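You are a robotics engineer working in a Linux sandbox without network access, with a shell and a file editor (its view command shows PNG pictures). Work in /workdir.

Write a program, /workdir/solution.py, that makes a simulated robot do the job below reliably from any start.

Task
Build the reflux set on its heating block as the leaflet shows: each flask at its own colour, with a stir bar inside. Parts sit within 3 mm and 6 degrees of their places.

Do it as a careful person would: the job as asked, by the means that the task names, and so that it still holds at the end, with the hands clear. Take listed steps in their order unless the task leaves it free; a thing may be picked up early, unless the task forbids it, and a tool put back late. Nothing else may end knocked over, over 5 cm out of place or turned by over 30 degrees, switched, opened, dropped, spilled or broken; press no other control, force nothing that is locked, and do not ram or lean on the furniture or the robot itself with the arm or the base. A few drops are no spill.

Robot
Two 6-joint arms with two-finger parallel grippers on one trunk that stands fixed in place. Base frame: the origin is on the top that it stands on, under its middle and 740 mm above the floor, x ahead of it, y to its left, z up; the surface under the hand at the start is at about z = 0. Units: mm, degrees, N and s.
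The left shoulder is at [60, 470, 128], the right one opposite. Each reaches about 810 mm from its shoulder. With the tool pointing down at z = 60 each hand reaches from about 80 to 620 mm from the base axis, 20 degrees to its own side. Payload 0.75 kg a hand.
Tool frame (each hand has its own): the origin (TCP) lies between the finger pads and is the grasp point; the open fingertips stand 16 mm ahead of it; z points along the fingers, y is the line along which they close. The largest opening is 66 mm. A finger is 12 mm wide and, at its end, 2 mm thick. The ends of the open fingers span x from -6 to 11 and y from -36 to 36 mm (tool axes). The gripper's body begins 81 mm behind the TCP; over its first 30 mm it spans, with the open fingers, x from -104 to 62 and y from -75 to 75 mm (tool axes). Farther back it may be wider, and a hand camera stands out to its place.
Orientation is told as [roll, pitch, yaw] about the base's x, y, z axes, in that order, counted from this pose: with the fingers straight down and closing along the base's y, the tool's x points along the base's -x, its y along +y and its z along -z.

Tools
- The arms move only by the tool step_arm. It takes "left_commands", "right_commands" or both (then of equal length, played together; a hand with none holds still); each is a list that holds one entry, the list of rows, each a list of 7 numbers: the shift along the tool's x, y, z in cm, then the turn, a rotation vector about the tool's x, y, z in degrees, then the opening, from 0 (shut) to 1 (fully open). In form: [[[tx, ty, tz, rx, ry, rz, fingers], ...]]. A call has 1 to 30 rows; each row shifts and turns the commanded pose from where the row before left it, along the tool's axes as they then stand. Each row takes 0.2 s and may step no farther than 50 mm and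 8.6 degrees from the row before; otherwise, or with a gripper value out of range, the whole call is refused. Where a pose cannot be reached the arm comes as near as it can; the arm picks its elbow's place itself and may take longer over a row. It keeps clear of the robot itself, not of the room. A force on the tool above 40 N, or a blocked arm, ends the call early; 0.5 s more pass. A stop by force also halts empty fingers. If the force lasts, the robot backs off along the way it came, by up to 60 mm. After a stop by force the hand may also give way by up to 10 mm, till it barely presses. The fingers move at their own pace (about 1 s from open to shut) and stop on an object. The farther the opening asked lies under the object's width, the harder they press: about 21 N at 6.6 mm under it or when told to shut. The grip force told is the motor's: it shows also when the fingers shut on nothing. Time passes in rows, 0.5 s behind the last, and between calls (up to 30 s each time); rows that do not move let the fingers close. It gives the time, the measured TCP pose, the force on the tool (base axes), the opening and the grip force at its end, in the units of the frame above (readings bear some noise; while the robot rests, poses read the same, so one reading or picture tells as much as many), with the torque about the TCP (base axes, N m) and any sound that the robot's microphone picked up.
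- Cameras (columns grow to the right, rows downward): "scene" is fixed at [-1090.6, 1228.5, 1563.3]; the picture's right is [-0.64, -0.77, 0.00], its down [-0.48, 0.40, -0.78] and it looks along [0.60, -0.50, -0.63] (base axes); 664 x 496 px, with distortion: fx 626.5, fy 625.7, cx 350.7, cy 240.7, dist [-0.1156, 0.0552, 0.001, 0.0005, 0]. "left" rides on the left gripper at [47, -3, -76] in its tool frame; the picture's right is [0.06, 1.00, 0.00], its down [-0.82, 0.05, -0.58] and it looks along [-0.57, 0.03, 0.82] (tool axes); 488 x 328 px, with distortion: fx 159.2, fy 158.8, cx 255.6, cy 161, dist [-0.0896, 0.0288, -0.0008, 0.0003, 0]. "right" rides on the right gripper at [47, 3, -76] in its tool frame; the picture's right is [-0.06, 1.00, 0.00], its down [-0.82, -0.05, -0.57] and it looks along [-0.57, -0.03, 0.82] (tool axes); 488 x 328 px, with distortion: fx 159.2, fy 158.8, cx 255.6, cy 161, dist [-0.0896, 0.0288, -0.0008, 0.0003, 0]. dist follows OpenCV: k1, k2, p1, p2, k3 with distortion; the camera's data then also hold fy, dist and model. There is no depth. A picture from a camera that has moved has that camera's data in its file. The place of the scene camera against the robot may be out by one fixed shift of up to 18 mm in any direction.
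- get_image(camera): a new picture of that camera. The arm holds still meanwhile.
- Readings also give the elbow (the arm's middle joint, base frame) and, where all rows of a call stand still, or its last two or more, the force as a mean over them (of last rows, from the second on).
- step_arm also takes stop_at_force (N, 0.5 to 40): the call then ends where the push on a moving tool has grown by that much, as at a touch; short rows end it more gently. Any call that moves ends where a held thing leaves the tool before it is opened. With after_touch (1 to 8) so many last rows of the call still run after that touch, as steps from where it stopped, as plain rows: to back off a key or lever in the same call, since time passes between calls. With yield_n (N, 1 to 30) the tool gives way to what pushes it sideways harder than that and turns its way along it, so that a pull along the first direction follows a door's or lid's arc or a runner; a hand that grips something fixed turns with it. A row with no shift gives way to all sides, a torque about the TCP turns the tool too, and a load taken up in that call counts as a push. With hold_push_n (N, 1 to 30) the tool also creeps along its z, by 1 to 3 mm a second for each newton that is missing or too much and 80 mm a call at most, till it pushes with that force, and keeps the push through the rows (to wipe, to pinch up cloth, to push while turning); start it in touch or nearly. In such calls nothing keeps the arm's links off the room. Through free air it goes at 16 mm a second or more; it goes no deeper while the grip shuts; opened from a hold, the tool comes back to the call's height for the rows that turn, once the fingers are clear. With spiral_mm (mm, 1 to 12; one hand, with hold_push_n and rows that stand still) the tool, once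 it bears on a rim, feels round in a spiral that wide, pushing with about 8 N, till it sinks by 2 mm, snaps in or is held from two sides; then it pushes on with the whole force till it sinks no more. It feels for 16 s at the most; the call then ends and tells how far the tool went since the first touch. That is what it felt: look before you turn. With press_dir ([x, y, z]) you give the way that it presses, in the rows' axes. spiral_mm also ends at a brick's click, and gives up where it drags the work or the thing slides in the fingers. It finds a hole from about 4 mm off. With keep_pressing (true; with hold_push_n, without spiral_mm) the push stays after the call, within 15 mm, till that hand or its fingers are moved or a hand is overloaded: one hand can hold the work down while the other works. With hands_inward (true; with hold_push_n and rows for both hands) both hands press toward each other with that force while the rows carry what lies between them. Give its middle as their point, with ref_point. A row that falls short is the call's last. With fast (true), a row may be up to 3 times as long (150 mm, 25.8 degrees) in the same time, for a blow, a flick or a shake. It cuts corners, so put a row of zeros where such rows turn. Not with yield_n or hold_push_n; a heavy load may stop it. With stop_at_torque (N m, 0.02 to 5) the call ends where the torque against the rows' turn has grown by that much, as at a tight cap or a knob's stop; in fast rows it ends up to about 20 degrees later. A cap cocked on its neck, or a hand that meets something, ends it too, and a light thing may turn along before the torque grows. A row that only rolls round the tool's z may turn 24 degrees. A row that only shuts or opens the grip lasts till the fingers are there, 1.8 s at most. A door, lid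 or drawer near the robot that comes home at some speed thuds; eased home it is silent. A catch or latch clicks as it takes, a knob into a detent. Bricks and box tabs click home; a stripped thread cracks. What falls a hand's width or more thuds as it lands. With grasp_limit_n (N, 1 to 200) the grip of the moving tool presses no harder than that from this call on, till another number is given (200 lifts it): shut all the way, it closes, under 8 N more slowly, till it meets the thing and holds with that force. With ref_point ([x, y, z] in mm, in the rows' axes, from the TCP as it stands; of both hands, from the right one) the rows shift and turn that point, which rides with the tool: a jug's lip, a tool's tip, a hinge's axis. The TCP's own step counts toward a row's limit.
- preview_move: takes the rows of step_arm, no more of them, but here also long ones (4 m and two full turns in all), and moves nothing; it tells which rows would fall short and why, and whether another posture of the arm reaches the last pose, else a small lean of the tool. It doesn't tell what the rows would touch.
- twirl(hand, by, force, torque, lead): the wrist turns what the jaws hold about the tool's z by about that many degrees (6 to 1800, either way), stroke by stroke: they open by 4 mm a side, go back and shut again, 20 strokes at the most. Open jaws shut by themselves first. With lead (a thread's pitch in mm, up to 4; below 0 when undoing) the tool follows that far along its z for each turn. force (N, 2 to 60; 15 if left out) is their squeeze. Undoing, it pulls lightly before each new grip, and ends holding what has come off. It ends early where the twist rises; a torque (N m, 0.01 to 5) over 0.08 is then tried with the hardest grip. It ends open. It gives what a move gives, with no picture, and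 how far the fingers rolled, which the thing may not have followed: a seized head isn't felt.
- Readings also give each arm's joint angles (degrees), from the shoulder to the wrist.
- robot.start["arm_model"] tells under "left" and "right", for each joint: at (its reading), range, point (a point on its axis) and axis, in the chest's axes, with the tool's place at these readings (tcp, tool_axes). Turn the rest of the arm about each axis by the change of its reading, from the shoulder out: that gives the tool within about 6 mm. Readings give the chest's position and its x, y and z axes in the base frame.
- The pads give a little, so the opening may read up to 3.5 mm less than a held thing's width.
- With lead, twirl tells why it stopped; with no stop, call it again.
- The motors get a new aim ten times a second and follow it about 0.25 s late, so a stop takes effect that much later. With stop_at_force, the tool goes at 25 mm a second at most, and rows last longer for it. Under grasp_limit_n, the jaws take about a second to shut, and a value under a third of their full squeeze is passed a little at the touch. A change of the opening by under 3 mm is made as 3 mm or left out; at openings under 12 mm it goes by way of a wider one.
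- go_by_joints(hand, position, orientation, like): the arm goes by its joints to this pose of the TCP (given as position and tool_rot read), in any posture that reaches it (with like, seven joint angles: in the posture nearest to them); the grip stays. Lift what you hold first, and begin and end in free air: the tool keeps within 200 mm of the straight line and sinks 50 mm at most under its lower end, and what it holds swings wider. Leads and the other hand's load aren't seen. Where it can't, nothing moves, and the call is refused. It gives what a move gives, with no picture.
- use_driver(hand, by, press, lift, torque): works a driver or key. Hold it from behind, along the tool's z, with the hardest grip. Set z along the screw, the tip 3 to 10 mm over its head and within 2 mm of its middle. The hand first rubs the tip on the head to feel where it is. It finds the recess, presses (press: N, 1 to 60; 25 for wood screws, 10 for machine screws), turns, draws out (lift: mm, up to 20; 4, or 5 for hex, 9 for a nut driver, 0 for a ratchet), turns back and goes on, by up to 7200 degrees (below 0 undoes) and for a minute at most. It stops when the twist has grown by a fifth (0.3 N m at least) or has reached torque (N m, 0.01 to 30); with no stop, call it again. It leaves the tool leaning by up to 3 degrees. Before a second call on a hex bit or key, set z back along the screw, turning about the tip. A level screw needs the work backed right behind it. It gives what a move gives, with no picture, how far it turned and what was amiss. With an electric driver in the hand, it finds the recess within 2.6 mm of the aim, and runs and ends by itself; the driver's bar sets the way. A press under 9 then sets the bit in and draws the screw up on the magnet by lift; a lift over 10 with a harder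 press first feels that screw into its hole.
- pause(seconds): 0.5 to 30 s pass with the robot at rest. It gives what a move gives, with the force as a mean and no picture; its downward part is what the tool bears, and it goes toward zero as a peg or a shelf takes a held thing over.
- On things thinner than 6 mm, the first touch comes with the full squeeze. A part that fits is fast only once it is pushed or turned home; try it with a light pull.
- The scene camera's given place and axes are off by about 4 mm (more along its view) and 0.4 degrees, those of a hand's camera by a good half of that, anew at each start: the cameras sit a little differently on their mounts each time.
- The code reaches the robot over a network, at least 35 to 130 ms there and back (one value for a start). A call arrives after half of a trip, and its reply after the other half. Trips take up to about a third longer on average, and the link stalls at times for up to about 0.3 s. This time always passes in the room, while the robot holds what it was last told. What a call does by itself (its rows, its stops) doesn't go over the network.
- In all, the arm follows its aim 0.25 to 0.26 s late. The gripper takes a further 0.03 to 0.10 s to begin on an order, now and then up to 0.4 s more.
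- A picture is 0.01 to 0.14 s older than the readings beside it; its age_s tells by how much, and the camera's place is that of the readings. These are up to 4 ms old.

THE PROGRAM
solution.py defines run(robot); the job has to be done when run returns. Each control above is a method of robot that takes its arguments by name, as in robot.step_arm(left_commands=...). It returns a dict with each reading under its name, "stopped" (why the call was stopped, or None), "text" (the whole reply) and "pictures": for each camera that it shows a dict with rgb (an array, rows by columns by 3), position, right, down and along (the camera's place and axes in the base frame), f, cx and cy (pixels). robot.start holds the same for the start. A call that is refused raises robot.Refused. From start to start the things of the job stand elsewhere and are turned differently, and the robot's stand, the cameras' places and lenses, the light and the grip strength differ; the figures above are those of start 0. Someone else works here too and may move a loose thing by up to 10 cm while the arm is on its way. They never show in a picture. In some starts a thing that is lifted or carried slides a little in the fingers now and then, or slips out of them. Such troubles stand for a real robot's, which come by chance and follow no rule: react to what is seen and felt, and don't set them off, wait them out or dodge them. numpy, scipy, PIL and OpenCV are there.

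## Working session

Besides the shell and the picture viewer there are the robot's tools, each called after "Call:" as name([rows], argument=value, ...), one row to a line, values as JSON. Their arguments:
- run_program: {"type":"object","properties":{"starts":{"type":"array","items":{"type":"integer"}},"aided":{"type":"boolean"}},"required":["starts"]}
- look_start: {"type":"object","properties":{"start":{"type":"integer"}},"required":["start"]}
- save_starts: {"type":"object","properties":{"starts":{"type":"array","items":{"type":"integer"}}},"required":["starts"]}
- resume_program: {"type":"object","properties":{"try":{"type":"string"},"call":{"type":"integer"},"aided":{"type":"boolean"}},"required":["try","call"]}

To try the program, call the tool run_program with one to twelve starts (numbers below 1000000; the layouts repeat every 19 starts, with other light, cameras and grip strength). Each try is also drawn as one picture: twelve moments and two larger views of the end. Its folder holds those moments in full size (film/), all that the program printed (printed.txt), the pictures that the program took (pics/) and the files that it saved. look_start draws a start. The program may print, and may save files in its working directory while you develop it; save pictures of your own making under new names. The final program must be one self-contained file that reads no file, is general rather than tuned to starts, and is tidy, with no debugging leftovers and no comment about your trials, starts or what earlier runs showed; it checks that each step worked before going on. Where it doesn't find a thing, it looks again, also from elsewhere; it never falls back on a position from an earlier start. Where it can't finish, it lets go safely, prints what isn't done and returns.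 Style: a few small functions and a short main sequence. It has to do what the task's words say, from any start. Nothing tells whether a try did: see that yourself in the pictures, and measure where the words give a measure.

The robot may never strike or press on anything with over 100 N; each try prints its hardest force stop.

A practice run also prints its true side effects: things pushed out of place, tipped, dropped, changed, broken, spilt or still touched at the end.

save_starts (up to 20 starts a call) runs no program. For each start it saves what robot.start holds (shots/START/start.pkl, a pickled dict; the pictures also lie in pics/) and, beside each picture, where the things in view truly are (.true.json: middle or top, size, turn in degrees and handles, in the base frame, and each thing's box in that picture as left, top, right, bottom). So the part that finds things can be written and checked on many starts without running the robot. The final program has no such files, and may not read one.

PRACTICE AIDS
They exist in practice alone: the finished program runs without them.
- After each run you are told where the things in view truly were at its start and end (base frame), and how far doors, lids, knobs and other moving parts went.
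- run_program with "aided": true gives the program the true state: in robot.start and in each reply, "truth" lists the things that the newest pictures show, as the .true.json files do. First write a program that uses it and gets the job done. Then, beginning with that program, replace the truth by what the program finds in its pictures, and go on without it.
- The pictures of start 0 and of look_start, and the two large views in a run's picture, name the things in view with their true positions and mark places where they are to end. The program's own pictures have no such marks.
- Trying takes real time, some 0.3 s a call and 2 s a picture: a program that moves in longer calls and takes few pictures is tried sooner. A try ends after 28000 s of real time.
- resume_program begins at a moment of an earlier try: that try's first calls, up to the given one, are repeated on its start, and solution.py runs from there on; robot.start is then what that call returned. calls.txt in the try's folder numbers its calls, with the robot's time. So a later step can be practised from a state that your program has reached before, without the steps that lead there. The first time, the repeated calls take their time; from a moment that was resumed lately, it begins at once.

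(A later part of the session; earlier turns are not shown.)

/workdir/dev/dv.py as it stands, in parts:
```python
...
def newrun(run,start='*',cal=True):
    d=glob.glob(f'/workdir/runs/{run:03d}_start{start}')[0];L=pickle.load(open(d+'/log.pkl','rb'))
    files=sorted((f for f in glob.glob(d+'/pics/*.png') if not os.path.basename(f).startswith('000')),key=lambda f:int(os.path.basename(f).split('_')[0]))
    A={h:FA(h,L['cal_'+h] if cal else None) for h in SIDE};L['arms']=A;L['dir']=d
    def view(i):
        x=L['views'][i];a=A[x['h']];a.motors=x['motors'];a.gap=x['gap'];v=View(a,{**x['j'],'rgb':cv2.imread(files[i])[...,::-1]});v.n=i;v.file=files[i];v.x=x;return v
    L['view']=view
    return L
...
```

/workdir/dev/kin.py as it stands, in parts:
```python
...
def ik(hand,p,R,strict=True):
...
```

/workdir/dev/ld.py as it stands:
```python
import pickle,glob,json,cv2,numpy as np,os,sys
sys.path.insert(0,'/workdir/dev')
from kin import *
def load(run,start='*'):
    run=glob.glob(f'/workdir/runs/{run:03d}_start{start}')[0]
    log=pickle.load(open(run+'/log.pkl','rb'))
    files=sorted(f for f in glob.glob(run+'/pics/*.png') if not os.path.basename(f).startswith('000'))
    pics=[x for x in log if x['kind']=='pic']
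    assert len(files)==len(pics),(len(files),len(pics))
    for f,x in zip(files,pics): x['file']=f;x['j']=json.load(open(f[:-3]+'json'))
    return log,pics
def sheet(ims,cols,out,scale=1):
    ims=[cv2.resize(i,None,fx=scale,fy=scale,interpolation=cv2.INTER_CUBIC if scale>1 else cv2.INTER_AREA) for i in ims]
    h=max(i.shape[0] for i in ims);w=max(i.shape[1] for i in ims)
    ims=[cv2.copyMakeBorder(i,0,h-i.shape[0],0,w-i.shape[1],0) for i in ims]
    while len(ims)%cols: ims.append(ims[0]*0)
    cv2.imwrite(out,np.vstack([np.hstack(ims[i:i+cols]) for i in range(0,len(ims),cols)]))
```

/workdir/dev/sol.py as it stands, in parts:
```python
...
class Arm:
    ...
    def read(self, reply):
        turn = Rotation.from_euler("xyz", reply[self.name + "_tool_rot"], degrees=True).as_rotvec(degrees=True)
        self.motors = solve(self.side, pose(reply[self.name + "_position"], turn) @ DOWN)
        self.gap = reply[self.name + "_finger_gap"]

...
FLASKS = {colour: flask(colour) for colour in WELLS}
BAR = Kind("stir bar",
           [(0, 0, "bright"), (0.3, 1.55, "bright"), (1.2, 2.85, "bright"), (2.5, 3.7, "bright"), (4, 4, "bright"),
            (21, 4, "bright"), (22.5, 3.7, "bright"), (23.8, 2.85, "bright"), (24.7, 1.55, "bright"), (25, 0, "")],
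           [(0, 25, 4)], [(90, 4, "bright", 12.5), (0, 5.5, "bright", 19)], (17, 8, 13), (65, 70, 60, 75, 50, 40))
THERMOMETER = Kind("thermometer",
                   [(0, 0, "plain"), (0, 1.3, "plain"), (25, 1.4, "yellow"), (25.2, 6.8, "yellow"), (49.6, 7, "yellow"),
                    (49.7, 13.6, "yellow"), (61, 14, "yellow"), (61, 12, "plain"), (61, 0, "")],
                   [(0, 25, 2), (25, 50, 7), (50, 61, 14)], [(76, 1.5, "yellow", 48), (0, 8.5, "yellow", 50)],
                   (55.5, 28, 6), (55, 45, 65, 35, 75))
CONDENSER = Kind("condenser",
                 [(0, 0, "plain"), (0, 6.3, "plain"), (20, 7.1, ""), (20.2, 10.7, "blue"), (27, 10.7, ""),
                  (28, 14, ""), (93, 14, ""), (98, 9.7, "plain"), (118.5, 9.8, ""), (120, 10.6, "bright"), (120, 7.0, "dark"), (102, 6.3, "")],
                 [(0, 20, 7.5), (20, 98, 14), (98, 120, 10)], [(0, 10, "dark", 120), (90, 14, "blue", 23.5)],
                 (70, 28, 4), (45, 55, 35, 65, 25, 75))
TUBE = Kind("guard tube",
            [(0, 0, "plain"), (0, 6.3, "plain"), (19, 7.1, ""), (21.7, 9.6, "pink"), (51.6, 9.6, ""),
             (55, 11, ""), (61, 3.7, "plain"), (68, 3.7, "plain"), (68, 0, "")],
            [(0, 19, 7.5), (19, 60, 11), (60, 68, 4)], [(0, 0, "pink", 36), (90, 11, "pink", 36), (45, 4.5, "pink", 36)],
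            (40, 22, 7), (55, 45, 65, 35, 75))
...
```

View /workdir/v/a.png

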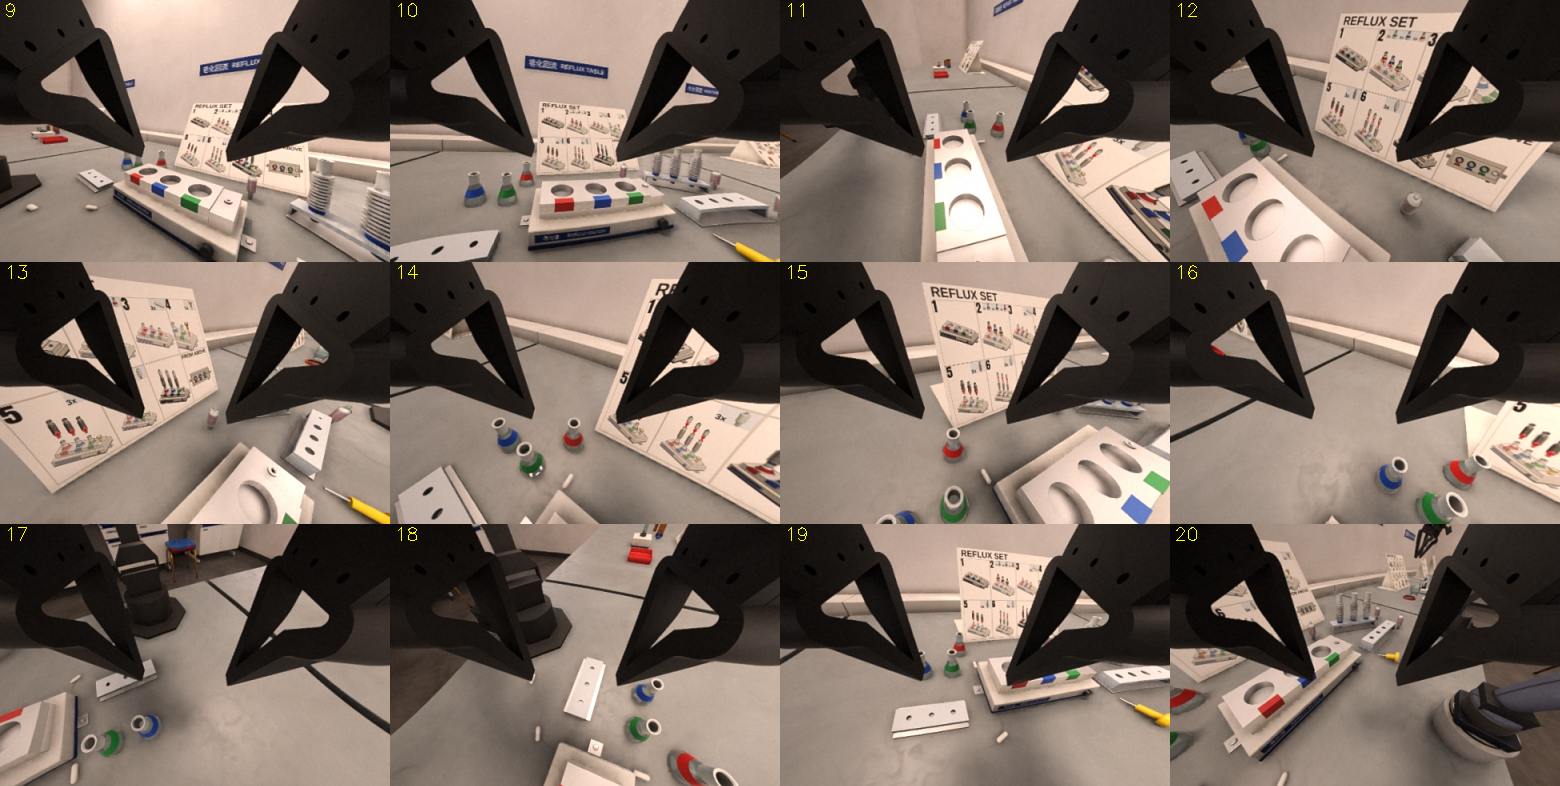

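View /workdir/v/b.png

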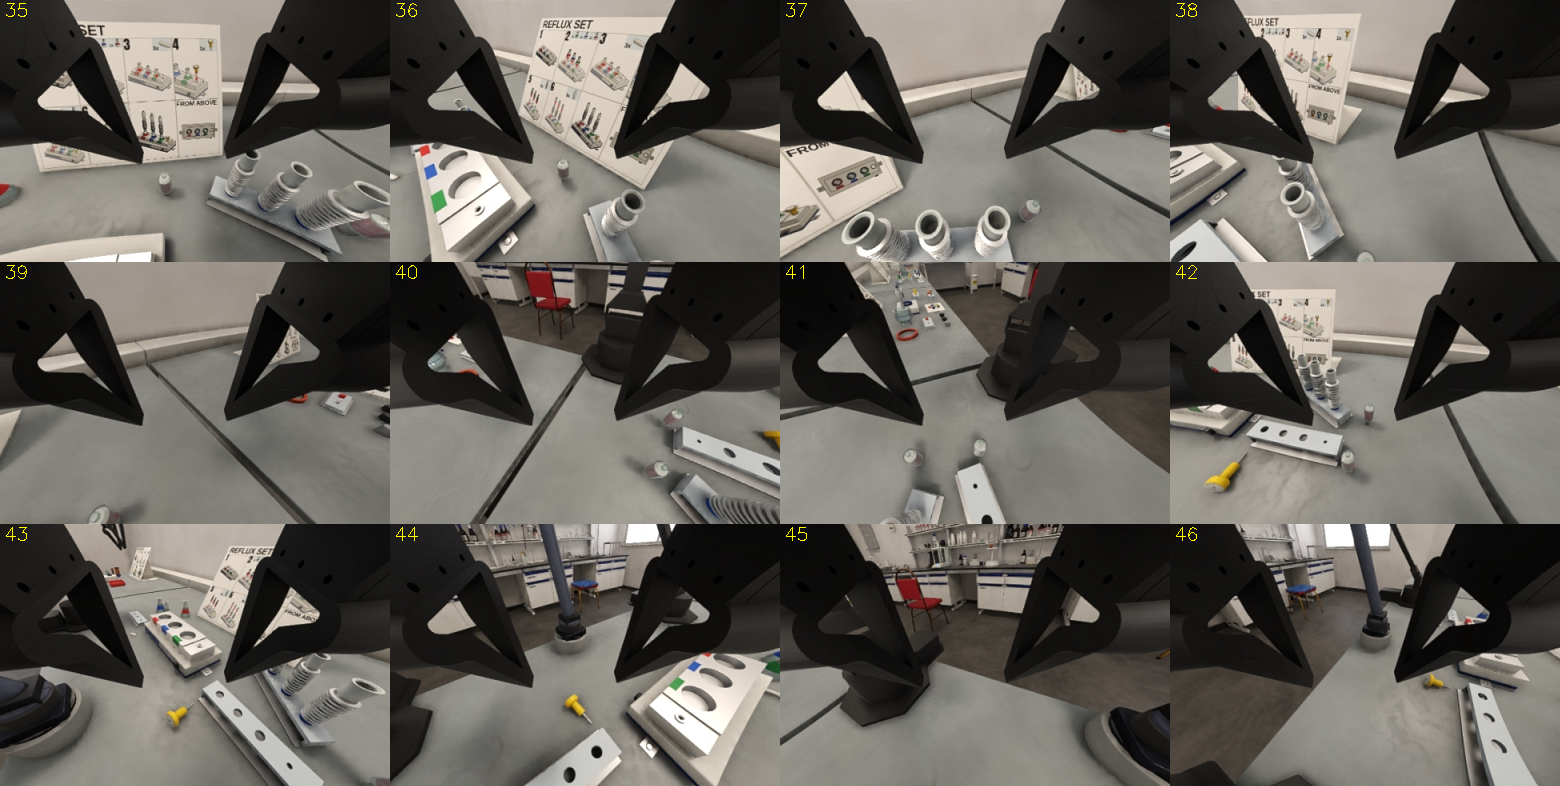

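```bash
cd /workdir/dev; cat > t2.py <<'E'
from dv import *
L=newrun(9,12)
M=[m for m in L['moves'] if m[0]=='left']
print(len(M))
# first flask placement
k=[i for i,m in enumerate(M) if m[7]<30][0]
for i in range(k-8,k+32):
    a,b=M[i-1],M[i]
    print(i,b[2],'dcmd',b[3]-a[3],'dq',b[4]-a[4],'q-cmd',b[4]-b[3])
E
python3 t2.py; cat expl.py | head -60; cat fric.py
```

```text
287
35 2 dcmd [0. 0. 0. 0. 0. 0.] dq [-0.04  0.25 -0.14 -0.1   0.19  0.07] q-cmd [ 0.33  0.58 -0.07 -0.43  0.12  0.41]
36 1 dcmd [-0.25 -1.93 -5.44 -7.08  3.9   3.77] dq [-0.09 -0.75 -4.54 -6.57  3.47  3.6 ] q-cmd [ 0.48  1.75  0.82  0.08 -0.31  0.24]
37 3 dcmd [ 2.59  2.41  2.37  1.34 -3.41 -1.56] dq [ 1.83  0.45  2.2   0.73 -3.42 -1.37] q-cmd [-0.28 -0.21  0.65 -0.53 -0.33  0.43]
38 1 dcmd [ 0.01  0.66 -1.31  0.25  0.43  0.69] dq [-0.01  0.9  -0.69  0.39  0.36  0.03] q-cmd [-0.3   0.03  1.26 -0.38 -0.4  -0.24]
39 3 dcmd [ 1.44  1.1   1.64  0.97 -2.47 -1.2 ] dq [ 1.55  1.39  0.53  1.15 -2.18 -0.91] q-cmd [-0.2   0.33  0.15 -0.2  -0.11  0.05]
40 1 dcmd [ 0.36  0.2   0.43  0.18 -0.74  0.66] dq [ 0.32  0.16  0.52 -0.03 -0.76  0.32] q-cmd [-0.24  0.29  0.24 -0.4  -0.12 -0.3 ]
41 1 dcmd [ 0.01 -1.16 -0.99  0.12  0.01 -0.58] dq [ 0.03  0.01 -0.3   0.11  0.04 -0.05] q-cmd [-0.22  1.46  0.93 -0.41 -0.1   0.23]
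42 1 dcmd [-0.5  -0.08  0.9   0.01 -0.02  0.02] dq [-0.02 -0.06  0.2   0.09  0.05 -0.14] q-cmd [ 0.27  1.48  0.23 -0.33 -0.03  0.07]
43 6 dcmd [0. 0. 0. 0. 0. 0.] dq [-0.11  0.02 -0.04 -0.05  0.11  0.02] q-cmd [ 0.16  1.51  0.19 -0.38  0.08  0.1 ]
44 8 dcmd [-0.03 -2.96 -3.06 -1.86  4.05  4.27] dq [-0.01 -3.07 -1.76 -1.51  3.76  3.75] q-cmd [ 0.17  1.39  1.5  -0.03 -0.21 -0.43]
45 6 dcmd [ 26.02   3.72 -23.85  -5.39   6.72  25.5 ] dq [ 25.79   3.02 -24.75  -5.67   7.21  26.08] q-cmd [-0.07  0.69  0.6  -0.31  0.29  0.15]
46 2 dcmd [-0.57  1.1   7.02  1.74 -5.92 -5.5 ] dq [-0.35  0.83  6.01  1.37 -5.59 -5.16] q-cmd [ 0.16  0.42 -0.42 -0.68  0.62  0.48]
47 1 dcmd [0. 0. 0. 0. 0. 0.] dq [-0.03 -0.01  0.21  0.15 -0.2  -0.11] q-cmd [ 0.13  0.42 -0.2  -0.54  0.41  0.37]
48 3 dcmd [  2.45 -13.96  12.07  -0.47  -0.63   2.81] dq [  2.01 -12.01  11.27  -0.43  -0.45   2.68] q-cmd [-0.31  2.37 -1.01 -0.49  0.59  0.23]
49 2 dcmd [ 0.21  2.73  5.77  2.25 -5.44 -5.69] dq [ 0.02  0.94  6.32  1.97 -5.56 -5.54] q-cmd [-0.51  0.58 -0.45 -0.78  0.47  0.38]
50 1 dcmd [0. 0. 0. 0. 0. 0.] dq [-0.   -0.04  0.26  0.07 -0.23 -0.09] q-cmd [-0.51  0.55 -0.19 -0.71  0.24  0.29]
51 2 dcmd [-0.8  -3.4  -5.5  -2.14  5.34  5.31] dq [-0.01 -2.2  -4.49 -1.65  5.25  5.18] q-cmd [ 0.28  1.75  0.82 -0.22  0.15  0.16]
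52 2 dcmd [-0.85  9.38 -3.38  1.64 -3.51 -5.1 ] dq [-0.86  8.11 -3.13  1.48 -3.6  -5.11] q-cmd [ 0.27  0.48  1.07 -0.38  0.06  0.15]
53 1 dcmd [-0.03  0.47  1.73  0.31 -0.74 -0.81] dq [-0.01  0.58  0.68  0.45 -0.78 -0.66] q-cmd [ 0.29  0.6   0.02 -0.24  0.02  0.31]
54 1 dcmd [-0.02 -1.25 -0.92 -0.42  0.35  0.58] dq [-0.02 -0.01 -0.13 -0.16  0.37  0.06] q-cmd [ 0.3   1.84  0.81  0.02  0.04 -0.22]
55 1 dcmd [-0.    1.35  1.21  0.43 -0.61 -0.92] dq [ 0.03 -0.1   0.77 -0.1  -1.12 -0.13] q-cmd [ 0.33  0.39  0.37 -0.51 -0.47  0.57]
56 1 dcmd [-0.03  0.19 -1.12  0.18  0.58 -0.25] dq [-0.02  0.33 -0.43  0.04  0.87 -0.42] q-cmd [ 0.34  0.53  1.06 -0.65 -0.17  0.4 ]
57 1 dcmd [-0.01 -1.35  0.94  0.15 -0.43  0.76] dq [-0.01  0.05 -0.11  0.21 -0.1   0.02] q-cmd [ 0.34  1.92  0.02 -0.59  0.16 -0.34]
58 1 dcmd [ 0.   -0.19  0.17 -0.61 -0.21  0.15] dq [-0.13 -0.39  0.52 -0.05 -0.44  0.22] q-cmd [ 0.2   1.73  0.36 -0.04 -0.07 -0.27]
59 1 dcmd [ 0.57  1.35 -1.07 -0.01  0.46 -0.71] dq [ 0.01 -0.01 -0.25 -0.2   0.53 -0.06] q-cmd [-0.36  0.37  1.18 -0.23  0.    0.38]
60 1 dcmd [ 0.12  0.21 -0.1   0.29 -0.42 -0.01] dq [ 0.27  0.3  -0.27  0.03 -0.24 -0.13] q-cmd [-0.21  0.46  1.01 -0.49  0.18  0.27]
61 1 dcmd [-0.62  0.11  1.26  0.32 -0.46 -0.37] dq [ 0.01  0.08  0.73  0.25 -0.7  -0.59] q-cmd [ 0.42  0.43  0.48 -0.57 -0.06  0.05]
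62 1 dcmd [-0.15  0.31  0.42  0.3  -0.49 -0.51] dq [-0.01  0.07  0.34  0.13 -0.49 -0.08] q-cmd [ 0.57  0.2   0.4  -0.73 -0.06  0.48]
63 1 dcmd [-0.14  0.39  0.21  0.28 -0.27 -0.38] dq [-0.18  0.48  0.04  0.24 -0.01 -0.25] q-cmd [ 0.53  0.29  0.23 -0.77  0.2   0.61]
64 1 dcmd [ 0.8   0.17  0.37  0.24 -0.49 -0.59] dq [ 0.03  0.    0.67  0.68 -0.65 -1.06] q-cmd [-0.25  0.12  0.53 -0.33  0.04  0.13]
65 1 dcmd [ 0.02  0.34 -0.69 -0.59 -0.25  0.5 ] dq [-0.02  0.32  0.08  0.02 -0.32 -0.12] q-cmd [-0.29  0.11  1.3   0.28 -0.03 -0.49]
66 1 dcmd [ 0.04  0.24  1.18 -0.16 -0.37 -0.94] dq [ 0.14  0.18  0.12 -0.56 -0.34 -0.01] q-cmd [-0.19  0.05  0.24 -0.12  0.01  0.45]
67 1 dcmd [-0.55  0.3   0.3   0.79 -0.39 -0.48] dq [-0.2   0.13  0.22  1.   -0.14 -0.56] q-cmd [ 0.17 -0.12  0.16  0.08  0.26  0.38]
68 1 dcmd [ 0.5   0.19  0.11 -0.39 -0.14  0.59] dq [-0.   -0.07  0.16  0.16 -0.24  0.1 ] q-cmd [-0.34 -0.38  0.21  0.64  0.16 -0.11]
69 1 dcmd [ 0.1   0.27 -0.99 -0.55  0.34 -0.56] dq [ 0.15  0.16 -0.44 -0.55  0.31 -0.02] q-cmd [-0.29 -0.49  0.76  0.64  0.13  0.43]
70 1 dcmd [-0.3  -1.57  0.06  0.83  0.09  0.34] dq [ 0.02  0.04 -0.12 -0.14  0.09  0.04] q-cmd [ 0.03  1.13  0.58 -0.33  0.13  0.13]
71 5 dcmd [0. 0. 0. 0. 0. 0.] dq [ 0.08 -0.05  0.2   0.09 -0.4  -0.15] q-cmd [ 0.11  1.08  0.78 -0.24 -0.26 -0.02]
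72 6 dcmd [-3.74 -4.11 -1.91 -1.83  6.02  1.18] dq [-3.34 -3.46 -1.37 -1.5   5.92  1.12] q-cmd [ 0.51  1.73  1.32  0.1  -0.36 -0.08]
73 2 dcmd [-0.93 -1.1  -4.36  5.31  5.1   2.17] dq [-0.99 -1.78 -3.68  4.48  5.17  2.09] q-cmd [ 0.44  1.05  2.   -0.74 -0.3  -0.17]
74 2 dcmd [ 0.61  3.67  5.27  2.19 -4.96 -5.87] dq [ 0.03  2.04  4.44  2.34 -4.95 -5.6 ] q-cmd [-0.13 -0.57  1.18 -0.58 -0.28  0.1 ]
import pickle
from kin import *
class Arm:
    def __init__(s,robot,h,log):
        s.robot,s.h,s.log=robot,h,log
        s.p,s.R,s.q=read(robot.start,h);s.cp,s.cR=s.p.copy(),s.R.copy();s.g=1
    def path(s,poses,still=0,**kw):
        rows=[]
        for p,R in poses:
            n=int(max(np.linalg.norm(p-s.cp)/kw.get('mm',45),np.degrees(Rot.from_matrix(s.cR.T@R).magnitude())/8))+1
            p0,R0=s.cp,s.cR;w=Rot.from_matrix(R0.T@R).as_rotvec(degrees=True)/n
            for i in range(n):
                rows.append([*(s.cR.T@(p-p0)/n/10),*w,s.g]);s.cR=s.cR@rot(w)
            s.cp=np.array(p,float)
        kw.pop('mm',0)
        rows+=[[0]*6+[s.g]]*still
        for i in range(0,len(rows),30):
            r=s.robot.step_arm(**{s.h+'_commands':[[[float(x) for x in w] for w in rows[i:i+30]]]},**kw)
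            s.r=r;s.p,s.R,s.q=read(r,s.h)
            if r['stopped']: print('STOP',r['stopped']);break
        s.log.append(dict(kind='move',h=s.h,cp=s.cp,cR=s.cR,r={k:v for k,v in r.items() if k not in('pictures','text')}))
        return r
    def joints(s,p,R):
        q0=ik(s.h,s.cp,s.cR);q1=ik(s.h,p,R)
        n=int(np.abs(q1-q0).max()/5)+1
        return s.path([fk(s.h,q0+(q1-q0)*i/n) for i in range(1,n+1)],still=3)
    def pic(s,cam=None):
        r=s.robot.get_image(camera=cam or s.h)
        s.log.append(dict(kind='pic',h=s.h,cam=cam or s.h,q=s.q,p=s.p,R=s.R,cp=s.cp,cR=s.cR,gap=s.r[s.h+'_finger_gap'],truth=r.get('truth')))
        return r['pictures'][cam or s.h]
def orient(az,lean,spin):
    "tool leans by lean toward azimuth az; spin 0 = camera below"
    return Rz(az)@Ry(-lean)@DOWN@Rz(spin)
def orbit(robot,centre,n,seed=0):
    log=[];rng=np.random.default_rng(seed)
    A={h:Arm(robot,h,log) for h in SIDE}
    park={h:(np.array([250,400.*s,230]),orient(-s*20,10,0)) for h,s in SIDE.items()}
    for h in A: A[h].joints(*park[h])
    A['left'].pic('scene')
    for h,a in A.items():
        P=[]
        while len(P)<n:
            R=orient(rng.uniform(-180,180),rng.uniform(0,70),rng.uniform(-180,180))
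            p=centre+[rng.uniform(-130,100),rng.uniform(-90,250)*SIDE[h],0];p[2]=rng.uniform(110,270)
            q=ik(h,p,R)
            if q is None or q[4]<20 or q[4]>120 or abs(q[3])>110 or abs(q[5])>165: continue
            cam=p+R@[47,0,-76];look=R@[-.57,0,.82];d=centre-cam
            if look@d/np.linalg.norm(d)<.7 or (R.T@d)[0]/(R.T@d)[2]<-.35: continue
            B=p+np.array([[x,y,z] for x in(-104,62) for y in(-75,75) for z in(-81,-130)])@R.T
            if B[:,2].min()<130 or B[:,0].max()>centre[0]+200 or B[:,0].min()<70 or (p-200*R[:,2])[0]<100: continue
            if p[1]<centre[1]-90 and min(p[2],B[:,2].min()+10)<175: continue
            P.append((q,p,R))
        cur=a.q
        while P:
            i=np.argmin([np.linalg.norm(x[0]-cur) for x in P]);cur,p,R=P.pop(i)
            q0=ik(h,a.cp,a.cR)
            if min(fk(h,q0+(cur-q0)*t)[0][2] for t in np.linspace(0,1,9))<105: continue
            a.joints(p,R);a.pic()
        a.path([(a.cp+[0,0,max(0,180-a.cp[2])],a.cR)])
        a.joints(*park[h])
from ld import *
np.set_printoptions(precision=2,suppress=True,linewidth=170)
def grav(h,q):
    p,R,pts,ax=fk(h,q,True)
    m=[(1,0.8,(pts[1]+pts[2])/2),(2,.35,pts[2]*.65+pts[3]*.35),(3,.45,pts[2]*.2+pts[3]*.8),(4,.12,pts[4]+R[:,2]*40),(5,.7,p+R@[-10,0,-95])]
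    return np.array([sum(np.cross(c-pts[j],[0,0,-9.81*w])@ax[j] for i,w,c in m if i>=j)/1000 for j in range(6)])
for s in (3,9,12):
    log,pics=load(5,s)
    for h in SIDE:
        M=[x for x in log if x['kind']=='move' and x['h']==h]
        qc=np.array([ik(h,x['cp'],x['cR'],False) for x in M]);qr=np.array([ik(h,*read(x['r'],h)[:2],False) for x in M])
        e=(qr-qc)[1:];d=np.diff(qc,axis=0);g=np.array([grav(h,q) for q in qr[1:]])
        o=[]
        for j in range(6):
            k=np.abs(d[:,j])>3
            A=np.c_[np.ones(k.sum()),np.sign(d[k,j]),g[k,j]];c=np.linalg.lstsq(A,e[k,j],rcond=None)[0]
            o.append('%5.2f %5.2f %5.2f (%.2f)'%(*c,np.std(e[k,j]-A@c)))
        print(s,h[0],' | '.join(o))
```

```bash
cd /workdir/dev; head -c 1500 ../runs/006_start3/calls.txt; echo; wc ../runs/006_start3/*.txt; cat > t2.py <<'E'
from ld import *
np.set_printoptions(precision=2,suppress=True,linewidth=170)
log=pickle.load(open('/workdir/runs/006_start3/log.pkl','rb'))
M=[x for x in log if x['kind']=='move']
p=None
for i,x in enumerate(M[:75]):
    h=x['h'];qc=ik(h,x['cp'],x['cR'],False);qr=ik(h,*read(x['r'],h)[:2],False)
    if p is not None: print(i,'%.1f'%x['r']['t'],qc-p,qr-qc)
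    p=qc
E
python3 t2.py
```

```text
1 4.4 s step_arm
2 6.1 s step_arm
3 7.9 s step_arm
4 9.7 s step_arm
5 11.4 s step_arm
6 13.2 s step_arm
7 13.9 s step_arm
8 14.7 s step_arm
9 15.4 s step_arm
10 16.2 s step_arm
11 16.9 s step_arm
12 17.7 s step_arm
13 18.6 s step_arm
14 19.6 s step_arm
15 20.4 s step_arm
16 21.2 s step_arm
17 22.0 s step_arm
18 22.7 s step_arm
19 23.5 s step_arm
20 24.3 s step_arm
21 25.0 s step_arm
22 25.8 s step_arm
23 26.5 s step_arm
24 27.3 s step_arm
25 28.0 s step_arm
26 28.8 s step_arm
27 29.6 s step_arm
28 30.3 s step_arm
29 31.1 s step_arm
30 31.8 s step_arm
31 32.7 s step_arm
32 33.5 s step_arm
33 34.2 s step_arm
34 35.0 s step_arm
35 35.7 s step_arm
36 36.6 s step_arm
37 37.3 s step_arm
38 38.1 s step_arm
39 38.9 s step_arm
40 39.6 s step_arm
41 40.4 s step_arm
42 41.1 s step_arm
43 41.9 s step_arm
44 42.6 s step_arm
45 43.4 s step_arm
46 44.2 s step_arm
47 44.9 s step_arm
48 45.7 s step_arm
49 46.4 s step_arm
50 47.2 s step_arm
51 47.9 s step_arm
52 48.7 s step_arm
53 49.5 s step_arm
54 50.2 s step_arm
55 51.2 s step_arm
56 52.1 s step_arm
57 52.9 s step_arm
58 53.6 s step_arm
59 54.4 s step_arm
60 55.2 s step_arm
61 55.9 s step_arm
62 56.7 s step_arm

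  62  248 1165 ../runs/006_start3/calls.txt
   0    0    0 ../runs/006_start3/printed.txt
  62  248 1165 total
1 6.1 [ 0.   -0.   -0.01 -0.    0.01  0.  ] [-0.15  0.68 -0.11 -0.87  0.19  0.69]
2 7.9 [0. 0. 0. 0. 0. 0.] [-0.13  0.65 -0.07 -0.92  0.17  0.74]
3 9.7 [0. 0. 0. 0. 0. 0.] [-0.12  0.62 -0.05 -0.93  0.18  0.76]
4 11.4 [ 0.  0.  0. -0.  0.  0.] [-0.1   0.59 -0.01 -0.97  0.17  0.81]
5 13.2 [0. 0. 0. 0. 0. 0.] [-0.11  0.55  0.08 -0.71  0.04  0.49]
6 13.9 [0.1 0.1 0.1 0.1 0.1 0.1] [-0.2   0.44 -0.03 -0.8  -0.14  0.39]
7 14.7 [0.1 0.1 0.1 0.1 0.1 0.1] [-0.15  0.31 -0.07 -1.49  0.    1.  ]
8 15.4 [0.1 0.1 0.1 0.1 0.1 0.1] [-0.26  0.18 -0.16 -0.01  0.1  -0.24]
9 16.2 [0.1 0.1 0.1 0.1 0.1 0.1] [-0.36  0.1   0.2  -0.07 -0.18 -0.39]
10 16.9 [0.1 0.1 0.1 0.1 0.1 0.1] [-0.23  0.05  0.15 -0.71 -0.21  0.35]
11 17.7 [0.1 0.1 0.1 0.1 0.1 0.1] [-0.26 -0.12  0.11 -0.67 -0.2   0.24]
12 18.6 [0.1 0.1 0.1 0.1 0.1 0.1] [-0.18 -0.2   0.04 -0.87 -0.25  0.62]
13 19.6 [0.1 0.1 0.1 0.1 0.1 0.1] [-0.25 -0.29 -0.1  -0.58  0.09  0.26]
14 20.4 [0.1 0.1 0.1 0.1 0.1 0.1] [-0.27 -0.4  -0.09 -0.36  0.1  -0.08]
15 21.2 [0.1 0.1 0.1 0.1 0.1 0.1] [-0.24 -0.45 -0.09 -0.9   0.11  0.65]
16 22.0 [0.1 0.1 0.1 0.1 0.1 0.1] [-0.34 -0.58 -0.07 -0.2   0.06 -0.11]
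17 22.7 [0.1 0.1 0.1 0.1 0.1 0.1] [-0.35 -0.59  0.09 -0.01 -0.07 -0.49]
18 23.5 [-0.1 -0.1 -0.1 -0.1 -0.1 -0.1] [-0.16 -0.5   0.27 -0.25 -0.06  0.05]
19 24.3 [-0.1 -0.1 -0.1 -0.1 -0.1 -0.1] [-0.11 -0.4   0.34 -0.81  0.16  0.24]
20 25.0 [-0.1 -0.1 -0.1 -0.1 -0.1 -0.1] [-0.02 -0.29  0.39 -0.74  0.39  0.37]
21 25.8 [-0.1 -0.1 -0.1 -0.1 -0.1 -0.1] [ 0.06 -0.21  0.55 -0.57  0.16  0.31]
22 26.5 [-0.1 -0.1 -0.1 -0.1 -0.1 -0.1] [ 0.21 -0.1   0.61 -0.81  0.27  0.76]
23 27.3 [-0.1 -0.1 -0.1 -0.1 -0.1 -0.1] [ 0.27 -0.02  0.71 -0.59 -0.1   0.37]
24 28.0 [-0.1 -0.1 -0.1 -0.1 -0.1 -0.1] [ 0.28  0.04  0.64 -0.18  0.23  0.07]
25 28.8 [-0.1 -0.1 -0.1 -0.1 -0.1 -0.1] [ 0.36  0.19  0.67 -0.96  0.11  0.76]
26 29.6 [-0.1 -0.1 -0.1 -0.1 -0.1 -0.1] [ 0.37  0.3   0.68 -0.52  0.31  0.15]
27 30.3 [-0.1 -0.1 -0.1 -0.1 -0.1 -0.1] [ 0.2   0.36  0.59 -0.05  0.37  0.08]
28 31.1 [-0.1 -0.1 -0.1 -0.1 -0.1 -0.1] [ 0.32  0.45  0.57 -0.05  0.08 -0.19]
29 31.8 [-0.1 -0.1 -0.1 -0.1 -0.1 -0.1] [ 0.42  0.53  0.62 -0.68  0.22  0.39]
30 32.7 [-0.1 -0.1 -0.1 -0.1 -0.1 -0.1] [ 0.38  0.63  0.55 -0.58 -0.01  0.54]
31 33.5 [-0.1 -0.1 -0.1 -0.1 -0.1 -0.1] [ 0.37  0.69  0.55 -0.23  0.23  0.41]
32 34.2 [-0.1 -0.1 -0.1 -0.1 -0.1 -0.1] [ 0.38  0.72  0.7  -0.07  0.16 -0.06]
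33 35.0 [-0.1 -0.1 -0.1 -0.1 -0.1 -0.1] [ 0.41  0.81  0.45 -0.7   0.26  0.3 ]
34 35.7 [-0.1 -0.1 -0.1 -0.1 -0.1 -0.1] [ 0.47  0.81  0.55 -0.72  0.26  0.5 ]
35 36.6 [-0.1 -0.1 -0.1 -0.1 -0.1 -0.1] [ 0.36  0.88  0.37 -0.57  0.58  0.62]
36 37.3 [-0.1 -0.1 -0.1 -0.1 -0.1 -0.1] [ 0.34  0.82  0.39 -0.09  0.51 -0.2 ]
37 38.1 [-0.1 -0.1 -0.1 -0.1 -0.1 -0.1] [ 0.46  0.84  0.39 -1.28  0.51  0.87]
38 38.9 [-0.1 -0.1 -0.1 -0.1 -0.1 -0.1] [ 0.51  0.82  0.5  -0.99  0.42  0.78]
39 39.6 [-0.1 -0.1 -0.1 -0.1 -0.1 -0.1] [ 0.57  0.8   0.4  -1.13 -0.08  1.08]
40 40.4 [-0.1 -0.1 -0.1 -0.1 -0.1 -0.1] [ 0.41  0.82  0.42 -0.5   0.29  0.28]
41 41.1 [-0.1 -0.1 -0.1 -0.1 -0.1 -0.1] [ 0.39  0.83  0.43 -0.99  0.5   0.54]
42 41.9 [0.3 0.3 0.3 0.3 0.3 0.3] [ 0.14  0.49  0.17  0.11 -0.07 -0.38]
43 42.6 [0.3 0.3 0.3 0.3 0.3 0.3] [-0.16  0.19  0.05 -0.72 -0.15  0.22]
44 43.4 [0.3 0.3 0.3 0.3 0.3 0.3] [-0.41 -0.08  0.08 -0.08 -0.33 -0.33]
45 44.2 [0.3 0.3 0.3 0.3 0.3 0.3] [-0.11 -0.37 -0.14 -1.45 -0.17  1.1 ]
46 44.9 [0.3 0.3 0.3 0.3 0.3 0.3] [-0.18 -0.44 -0.29 -0.96  0.2   0.39]
47 45.7 [0.3 0.3 0.3 0.3 0.3 0.3] [-0.21 -0.4  -0.22 -0.85  0.01  0.38]
48 46.4 [0.3 0.3 0.3 0.3 0.3 0.3] [-0.23 -0.4  -0.22 -0.87 -0.09  0.4 ]
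49 47.2 [0.3 0.3 0.3 0.3 0.3 0.3] [-0.37 -0.49 -0.3  -0.44  0.2  -0.23]
50 47.9 [-0.3 -0.3 -0.3 -0.3 -0.3 -0.3] [ 0.01 -0.21  0.11 -1.38  0.47  0.92]
51 48.7 [-0.3 -0.3 -0.3 -0.3 -0.3 -0.3] [ 0.27  0.12  0.3  -1.01  0.35  0.98]
52 49.5 [-0.3 -0.3 -0.3 -0.3 -0.3 -0.3] [ 0.29  0.42  0.64 -0.1   0.25 -0.02]
53 50.2 [-0.3 -0.3 -0.3 -0.3 -0.3 -0.3] [ 0.52  0.7   0.61 -1.03  0.24  0.91]
54 51.2 [-0.3 -0.3 -0.3 -0.3 -0.3 -0.3] [ 0.42  0.86  0.32 -0.52  0.56  0.12]
55 52.1 [-0.3 -0.3 -0.3 -0.3 -0.3 -0.3] [ 0.43  0.82  0.52 -0.52  0.47 -0.03]
56 52.9 [-0.3 -0.3 -0.3 -0.3 -0.3 -0.3] [ 0.44  0.7   0.7  -0.62 -0.04  0.48]
57 53.6 [-0.3 -0.3 -0.3 -0.3 -0.3 -0.3] [ 0.43  0.78  0.67 -0.45  0.28  0.38]
58 54.4 [0. 0. 0. 0. 0. 0.] [ 0.45  0.76  0.6  -0.79  0.34  0.71]
59 55.2 [0. 0. 0. 0. 0. 0.] [ 0.45  0.71  0.62 -0.75  0.27  0.68]
60 55.9 [0. 0. 0. 0. 0. 0.] [ 0.44  0.72  0.55 -0.75  0.33  0.67]
61 56.7 [0. 0. 0. 0. 0. 0.] [ 0.46  0.72  0.5  -0.8   0.39  0.73]
```

```bash
cd /workdir/dev; rm -f ../v/*.png; grep -v '^       ' ../runs/009_start12/printed.txt | cut -c1-150 | head -130; python3 - <<'E'
from dv import *
L=newrun(9,12)
print(L['views'][60]['truth'][:3])
E
```

```text
98.5 green flask left [426. 206.  34.] 99.0 view 19 call 73
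   measure green flask 0.73 moved [ 4.18 -0.54 -0.34] axis [-0.01  0.01  1.  ]
   grasp cost 0.6 opening 45 lean 40 tool [431.14 209.3   65.64] [-0.19 -0.62 -0.76]
   last look 0.72 moved [ 0.   -0.2  -0.14]
   gap 18.0 err [ 0.37 -0.08 -0.43] [ 0.08 -0.09  0.05]
   grip 0.87 tip moved [-0.27  0.13 -0.15] turned [ 0.27 -1.29 -0.22] gap 18.0
   place cost 0.2 [-0.31 -0.54 -0.78] [ 44.92  22.08  90.35  42.99  63.28 -93.91]
   grip 0.76 tip moved [ 0.03 -0.03  0.35] turned [ 0.13  0.08 -0.1 ] gap 18.0
   lowered, left 0.5
   inspect 0.62 foot [  0.91 -68.83  46.07] axis [0. 0. 1.]
165.3 blue flask left [308. 513.  34.] 1.1 view 33 call 140
   measure blue flask 0.81 moved [ 3.84 -0.11 -0.58] axis [ 0. -0.  1.]
   grasp cost 0.6 opening 45 lean 40 tool [314.57 510.23  65.42] [-0.47  0.44 -0.76]
   last look 0.78 moved [ 0.01  0.13 -0.06]
   gap 18.4 err [ 0.08 -1.59 -1.99] [0.25 0.4  0.05]
   grip 0.85 tip moved [-0.8  -0.3  -0.87] turned [-0.21 -0.95  0.17] gap 18.4
   place cost 0.5 [ 0.62  0.1  -0.78] [ 71.66  14.16 102.29 -43.11  63.89 101.56]
   grip 0.68 tip moved [-0.96 -1.8  -0.03] turned [ 0.14 -1.38 -0.12] gap 18.4
   lowered, left 13.2
   inspect 0.21 foot [-1.34 -2.09 56.35] axis [0.06 0.04 1.  ]
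227.5 red flask left [347. 339.  34.] 0.9 view 47 call 204
   measure red flask 0.76 moved [ 4.75 -0.17 -0.81] axis [-0. -0.  1.]
   grasp cost 0.7 opening 45 lean 40 tool [351.27 335.04  65.19] [ 0.08  0.64 -0.76]
   last look 0.76 moved [-0.06  0.08 -0.15]
   gap 18.0 err [-0.9  -0.59  1.64] [ 0.   -0.43  0.1 ]
   grip 0.87 tip moved [-1.17 -0.23 -0.51] turned [-0.17 -1.09  0.11] gap 18.0
   place cost 0.2 [ 0.6   0.21 -0.77] [ 68.33   7.64 112.51 -43.74  65.73 109.2 ]
   grip 0.74 tip moved [-0.82 -0.73  0.66] turned [-0.18 -0.81  0.08] gap 18.0
   lowered, left 1.1
   inspect 0.60 foot [ 0.93 68.18 45.77] axis [-0. -0.  1.]
290.7 stir bar left [ 99. 207.   4.] 3.5 view 61 call 271
   measure stir bar 0.96 moved [ 4.05 -0.02 -0.49] axis [-0.66  0.75 -0.  ]
   grasp cost 3.6 opening 34 lean 65 tool [110.26 198.81  18.34] [-0.28  0.32 -0.91]
   last look 0.97 moved [-0.01 -0.08 -0.08]
   gap 6.5 err [ 0.17 -0.61  1.24] [0.08 0.02 0.2 ]
   grip 0.40 tip moved [ 0.62 -0.86  0.69] turned [ 0.11 -0.07 -0.16] gap 6.5
   place cost 3.4 [ 0.91  0.   -0.42] [ 82.15  23.62  97.88 -71.6   70.76 116.53]
   grip 0.23 tip moved [-1.21  1.13 -1.18] turned [-0.13 -0.05  0.17] gap 6.5
   host 0.67 moved [-0.31  0.1  -0.26  0.  ]
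   lowered, left -4.5
335.5 stir bar left [114. 305.   4.] 3.8 view 72 call 315
   measure stir bar 0.97 moved [ 4.46  0.04 -0.86] axis [-0.77  0.64 -0.  ]
   grasp cost 3.3 opening 34 lean 65 tool [126.8  298.04  18.34] [-0.32  0.27 -0.91]
   last look 0.97 moved [-0.08  0.   -0.05]
   gap 6.5 err [ 0.42 -0.42  1.48] [-0.05  0.22  0.12]
   grip 0.33 tip moved [ 0.27 -0.42  0.47] turned [ 0.04 -0.07 -0.05] gap 6.5
   place cost 3.8 [-0.69 -0.58 -0.43] [  29.9    28.68   87.46   58.84   95.24 -122.44]
   grip 0.68 tip moved [ 0.26  0.96 -0.61] turned [-0.1   0.17  0.11] gap 6.5
   host 0.18 moved [-1.56 -0.32 -0.89  0.  ]
   lowered, left -4.0
379.1 stir bar left [402. 435.   4.] 3.7 view 83 call 360
   measure stir bar 1.00 moved [4.67 0.22 0.17] axis [ 0.89  0.45 -0.  ]
   grasp cost 3.6 opening 34 lean 65 tool [396.95 430.3   18.34] [ 0.38  0.19 -0.91]
   last look 1.00 moved [ 0.12 -0.06  0.01]
   gap 6.5 err [-1.83 -1.26 -0.17] [ 0.32 -0.1   0.04]
   grip 0.47 tip moved [-0.42 -0.65  0.23] turned [ 0.07 -0.09 -0.11] gap 6.5
   place cost 2.6 [-0.31 -0.85 -0.42] [  18.57    9.46  120.75   69.7    75.61 -128.01]
   grip 0.74 tip moved [-0.22 -0.23 -0.36] turned [ 0.05  0.1  -0.09] gap 6.5
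   host 0.73 moved [ 0.2  -0.14  0.21  0.  ]
   lowered, left -4.2
425.1 thermometer right [ 212. -291.   39.] 0.8 view 94 call 407
   measure thermometer 0.61 moved [ 5.13 -0.75 -1.12] axis [ 0.01 -0.02  1.  ]
   grasp cost 0.3 opening 54 lean 55 tool [ 221.29 -294.24   67.06] [-0.73  0.39 -0.56]
   last look 0.58 moved [-0.36  0.42  0.09]
   gap 26.3 err [ 0.53 -0.24 -0.91] [0.08 0.03 0.12]
   grip 0.51 tip moved [-0.16  0.29  0.82] turned [-0.28  1.61  0.41] gap 26.3
   place cost 0.8 [ 0.73  0.41 -0.55] [ 74.96  18.56 109.45 -83.42  36.94 110.14]
   grip 0.60 tip moved [ 0.55 -1.14 -0.62] turned [ 0.58  0.95 -0.88] gap 26.3
   lowered, left -0.7
   inspect 0.56 foot [  -0.04 -118.94   36.53] axis [-0.01 -0.02  1.  ]
502.3 condenser right [ 385. -222.   70.] 0.4 view 108 call 481
   inspect 0.77 foot [ 0.76 68.24 45.65] axis [-0.01 -0.01  1.  ]
   measure condenser 0.65 moved [ 5.02 -0.95 -1.21] axis [0. 0. 1.]
   grasp cost 0.2 opening 54 lean 45 tool [ 389.83 -225.04   82.32] [ 0.07  0.7  -0.71]
   last look 0.59 moved [ 0.69  0.76 -0.09]
   gap 26.6 err [ 0.29  0.45 -0.17] [ 0.41 -0.18  0.12]
   grip 0.98 tip moved [-0.27  0.17  1.69] turned [ 0.34  0.22 -0.34] gap 26.6
   place cost 0.7 [ 0.24  0.67 -0.7 ] [68.42 43.69 44.97  1.18 45.82 -1.69]
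   grip 0.79 tip moved [ 0.48 -0.59  2.82] turned [-0.05  0.65  0.08] gap 26.6
   host 0.59 moved [0.14 0.07 0.23 0.  ]
   lowered, left -3.4
   inspect 0.58 foot [ 0.77 68.53 93.04] axis [-0.01 -0.    1.  ]
577.7 condenser right [ 389. -167.   70.] 0.4 view 125 call 562
   inspect 0.16 foot [-2.95 -4.51 54.56] axis [0.06 0.1  0.99]
   measure condenser 0.59 moved [ 4.58 -1.08 -0.83] axis [-0.01  0.    1.  ]
   grasp cost 0.7 opening 54 lean 45 tool [ 393.1  -170.13   82.7 ] [ 0.13  0.69 -0.71]
   last look 0.59 moved [-0.09  0.43  0.07]
   gap 26.6 err [-0.46  0.95 -1.12] [ 0.26  0.11 -0.72]
   grip 0.92 tip moved [-0.27  0.02  2.17] turned [ 0.62  0.06 -0.62] gap 26.3
   place cost 0.4 [-0.01  0.71 -0.71] [ 59.89  31.04  65.08  29.18  46.98 -43.51]
   grip 0.84 tip moved [-0.43  0.19  0.48] turned [ 0.05 -0.56 -0.06] gap 26.3
   host 0.15 moved [-0.27 -0.18  0.08  0.  ]
   lowered, left -5.9
   inspect 0.54 foot [-0.94  0.68 93.34] axis [-0.   -0.01  1.  ]
650.0 condenser right [ 393. -112.   70.] 0.3 view 142 call 640
   inspect 0.73 foot [  0.64 -68.51  45.67] axis [ 0.   -0.01  1.  ]
   measure condenser 0.54 moved [ 4.39 -1.27 -1.18] axis [-0. -0.  1.]
   grasp cost 0.1 opening 54 lean 45 tool [ 397.63 -115.41   82.35] [-0.08  0.7  -0.71]
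   last look 0.55 moved [-0.14  0.16 -0.01]
   gap 26.6 err [ 0.72 -0.04  0.7 ] [-0.02  0.1   0.27]
   grip 0.92 tip moved [-0.71 -0.21  1.25] turned [ 0.38 -0.52 -0.36] gap 26.6
   place cost 0.2 [-0.13  0.69 -0.71] [ 53.17  23.25  79.86  41.01  51.25 -65.54]
   grip 0.89 tip moved [0.17 0.18 1.19] turned [-0.12  0.33  0.13] gap 26.3
   host 0.59 moved [ 0.05  0.07 -0.08  0.  ]
   lowered, left -0.7
   inspect 0.54 foot [ -0.08 -69.16  93.4 ] axis [0. 0. 1.]
726.4 guard tube right [ 315. -193.   34.] 0.3 view 159 call 728
   inspect 0.58 foot [ 0.07 68.57 93.31] axis [-0. -0.  1.]
   measure guard tube 0.53 moved [ 5.22 -1.16  0.03] axis [-0.  0.  1.]
   grasp cost 0.1 opening 48 lean 55 tool [ 315.83 -191.37   44.85] [ 0.69 -0.44 -0.57]
   last look 0.57 moved [ 0.24 -0.01 -0.08]
   gap 20.5 err [-0.08  1.22  0.9 ] [-0.01 -0.18 -0.2 ]
   grip 0.59 tip moved [0.1  0.71 0.54] turned [-0.12  1.64  0.18] gap 20.5
   place cost 0.5 [ 0.42  0.72 -0.55] [ 71.82  36.66  50.01 -16.58  38.09  19.09]
   grip 0.38 tip moved [ 1.38  0.47 -1.27] turned [-0.04  2.23  0.06] gap 20.5
   host 0.47 moved [ 0.1   0.18 -0.01  0.  ]
   lowered, left 2.1
   inspect 0.60 foot [  0.61  70.68 195.62] axis [-0.01 -0.05  1.  ]
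805.8 guard tube right [ 461. -144.   34.] 0.5 view 176 call 812
   inspect 0.68 foot [-1.84  1.66 93.54] axis [ 0.   -0.02  1.  ]
   measure guard tube 0.49 moved [ 5.08 -0.5  -0.4 ] axis [ 0.   -0.01  1.  ]
   grasp cost 0.1 opening 48 lean 55 tool [ 468.55 -149.12   44.4 ] [-0.39  0.72 -0.57]
   last look 0.56 moved [0.04 0.31 0.69]
   gap 20.5 err [-0.99  1.34  0.29] [ 0.16 -0.15 -0.22]
   grip 0.46 tip moved [ 0.5   1.01 -2.52] turned [-0.74 -0.42  1.08] gap 20.5
   place cost 0.3 [-0.26  0.77 -0.58] [ 54.57  35.24  51.2   47.43  63.79 -66.63]
FAILED the right arm has no clear way
[{'name': 'red-banded flask', 'centre': [309.0, 180.0, 81.0], 'size': [42.0, 42.0, 68.0], 'yaw': -160.0, 'tilt': 0, 'foot_top_z': [47.0, 115.0]}, {'name': 'short stir bar', 'centre': [402.0, 435.0, 4.0], 'size': [8.0, 8.0, 25.0], 'yaw': 117.0, 'tilt': 90, 'foot_top_z': [-2.0, 10.0]}, {'name': 'air condenser', 'centre': [393.0, -112.0, 70.0], 'size': [28.0, 28.0, 120.0], 'yaw': -94.0, 'tilt': 0, 'foot_top_z': [10.0, 130.0]}]
```

```bash
cd /workdir/dev; cat > t2.py <<'E'
from dv import *
L=newrun(9,12)
K={k.name:k for k in [*FLASKS.values(),BAR,THERMOMETER,CONDENSER,TUBE]}
def crop(v,sc=2.6):
    im=cv2.imread(v.file)[20:190,185:325][::-1,::-1];im=cv2.resize(im,None,fx=sc,fy=sc,interpolation=cv2.INTER_CUBIC);cv2.putText(im,str(v.n),(4,16),0,.6,(0,255,255),1);return im
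sel=[36,37,41,42, 64,65,69,70]
sheet([crop(L['view'](i)) for i in sel],4,'/workdir/v/a.png')
sel=[97,98,102,103, 114,115,119,120, 165,166,170,171]
sheet([crop(L['view'](i)) for i in sel],4,'/workdir/v/b.png')
E
python3 t2.py
```

```text
(no output)
```

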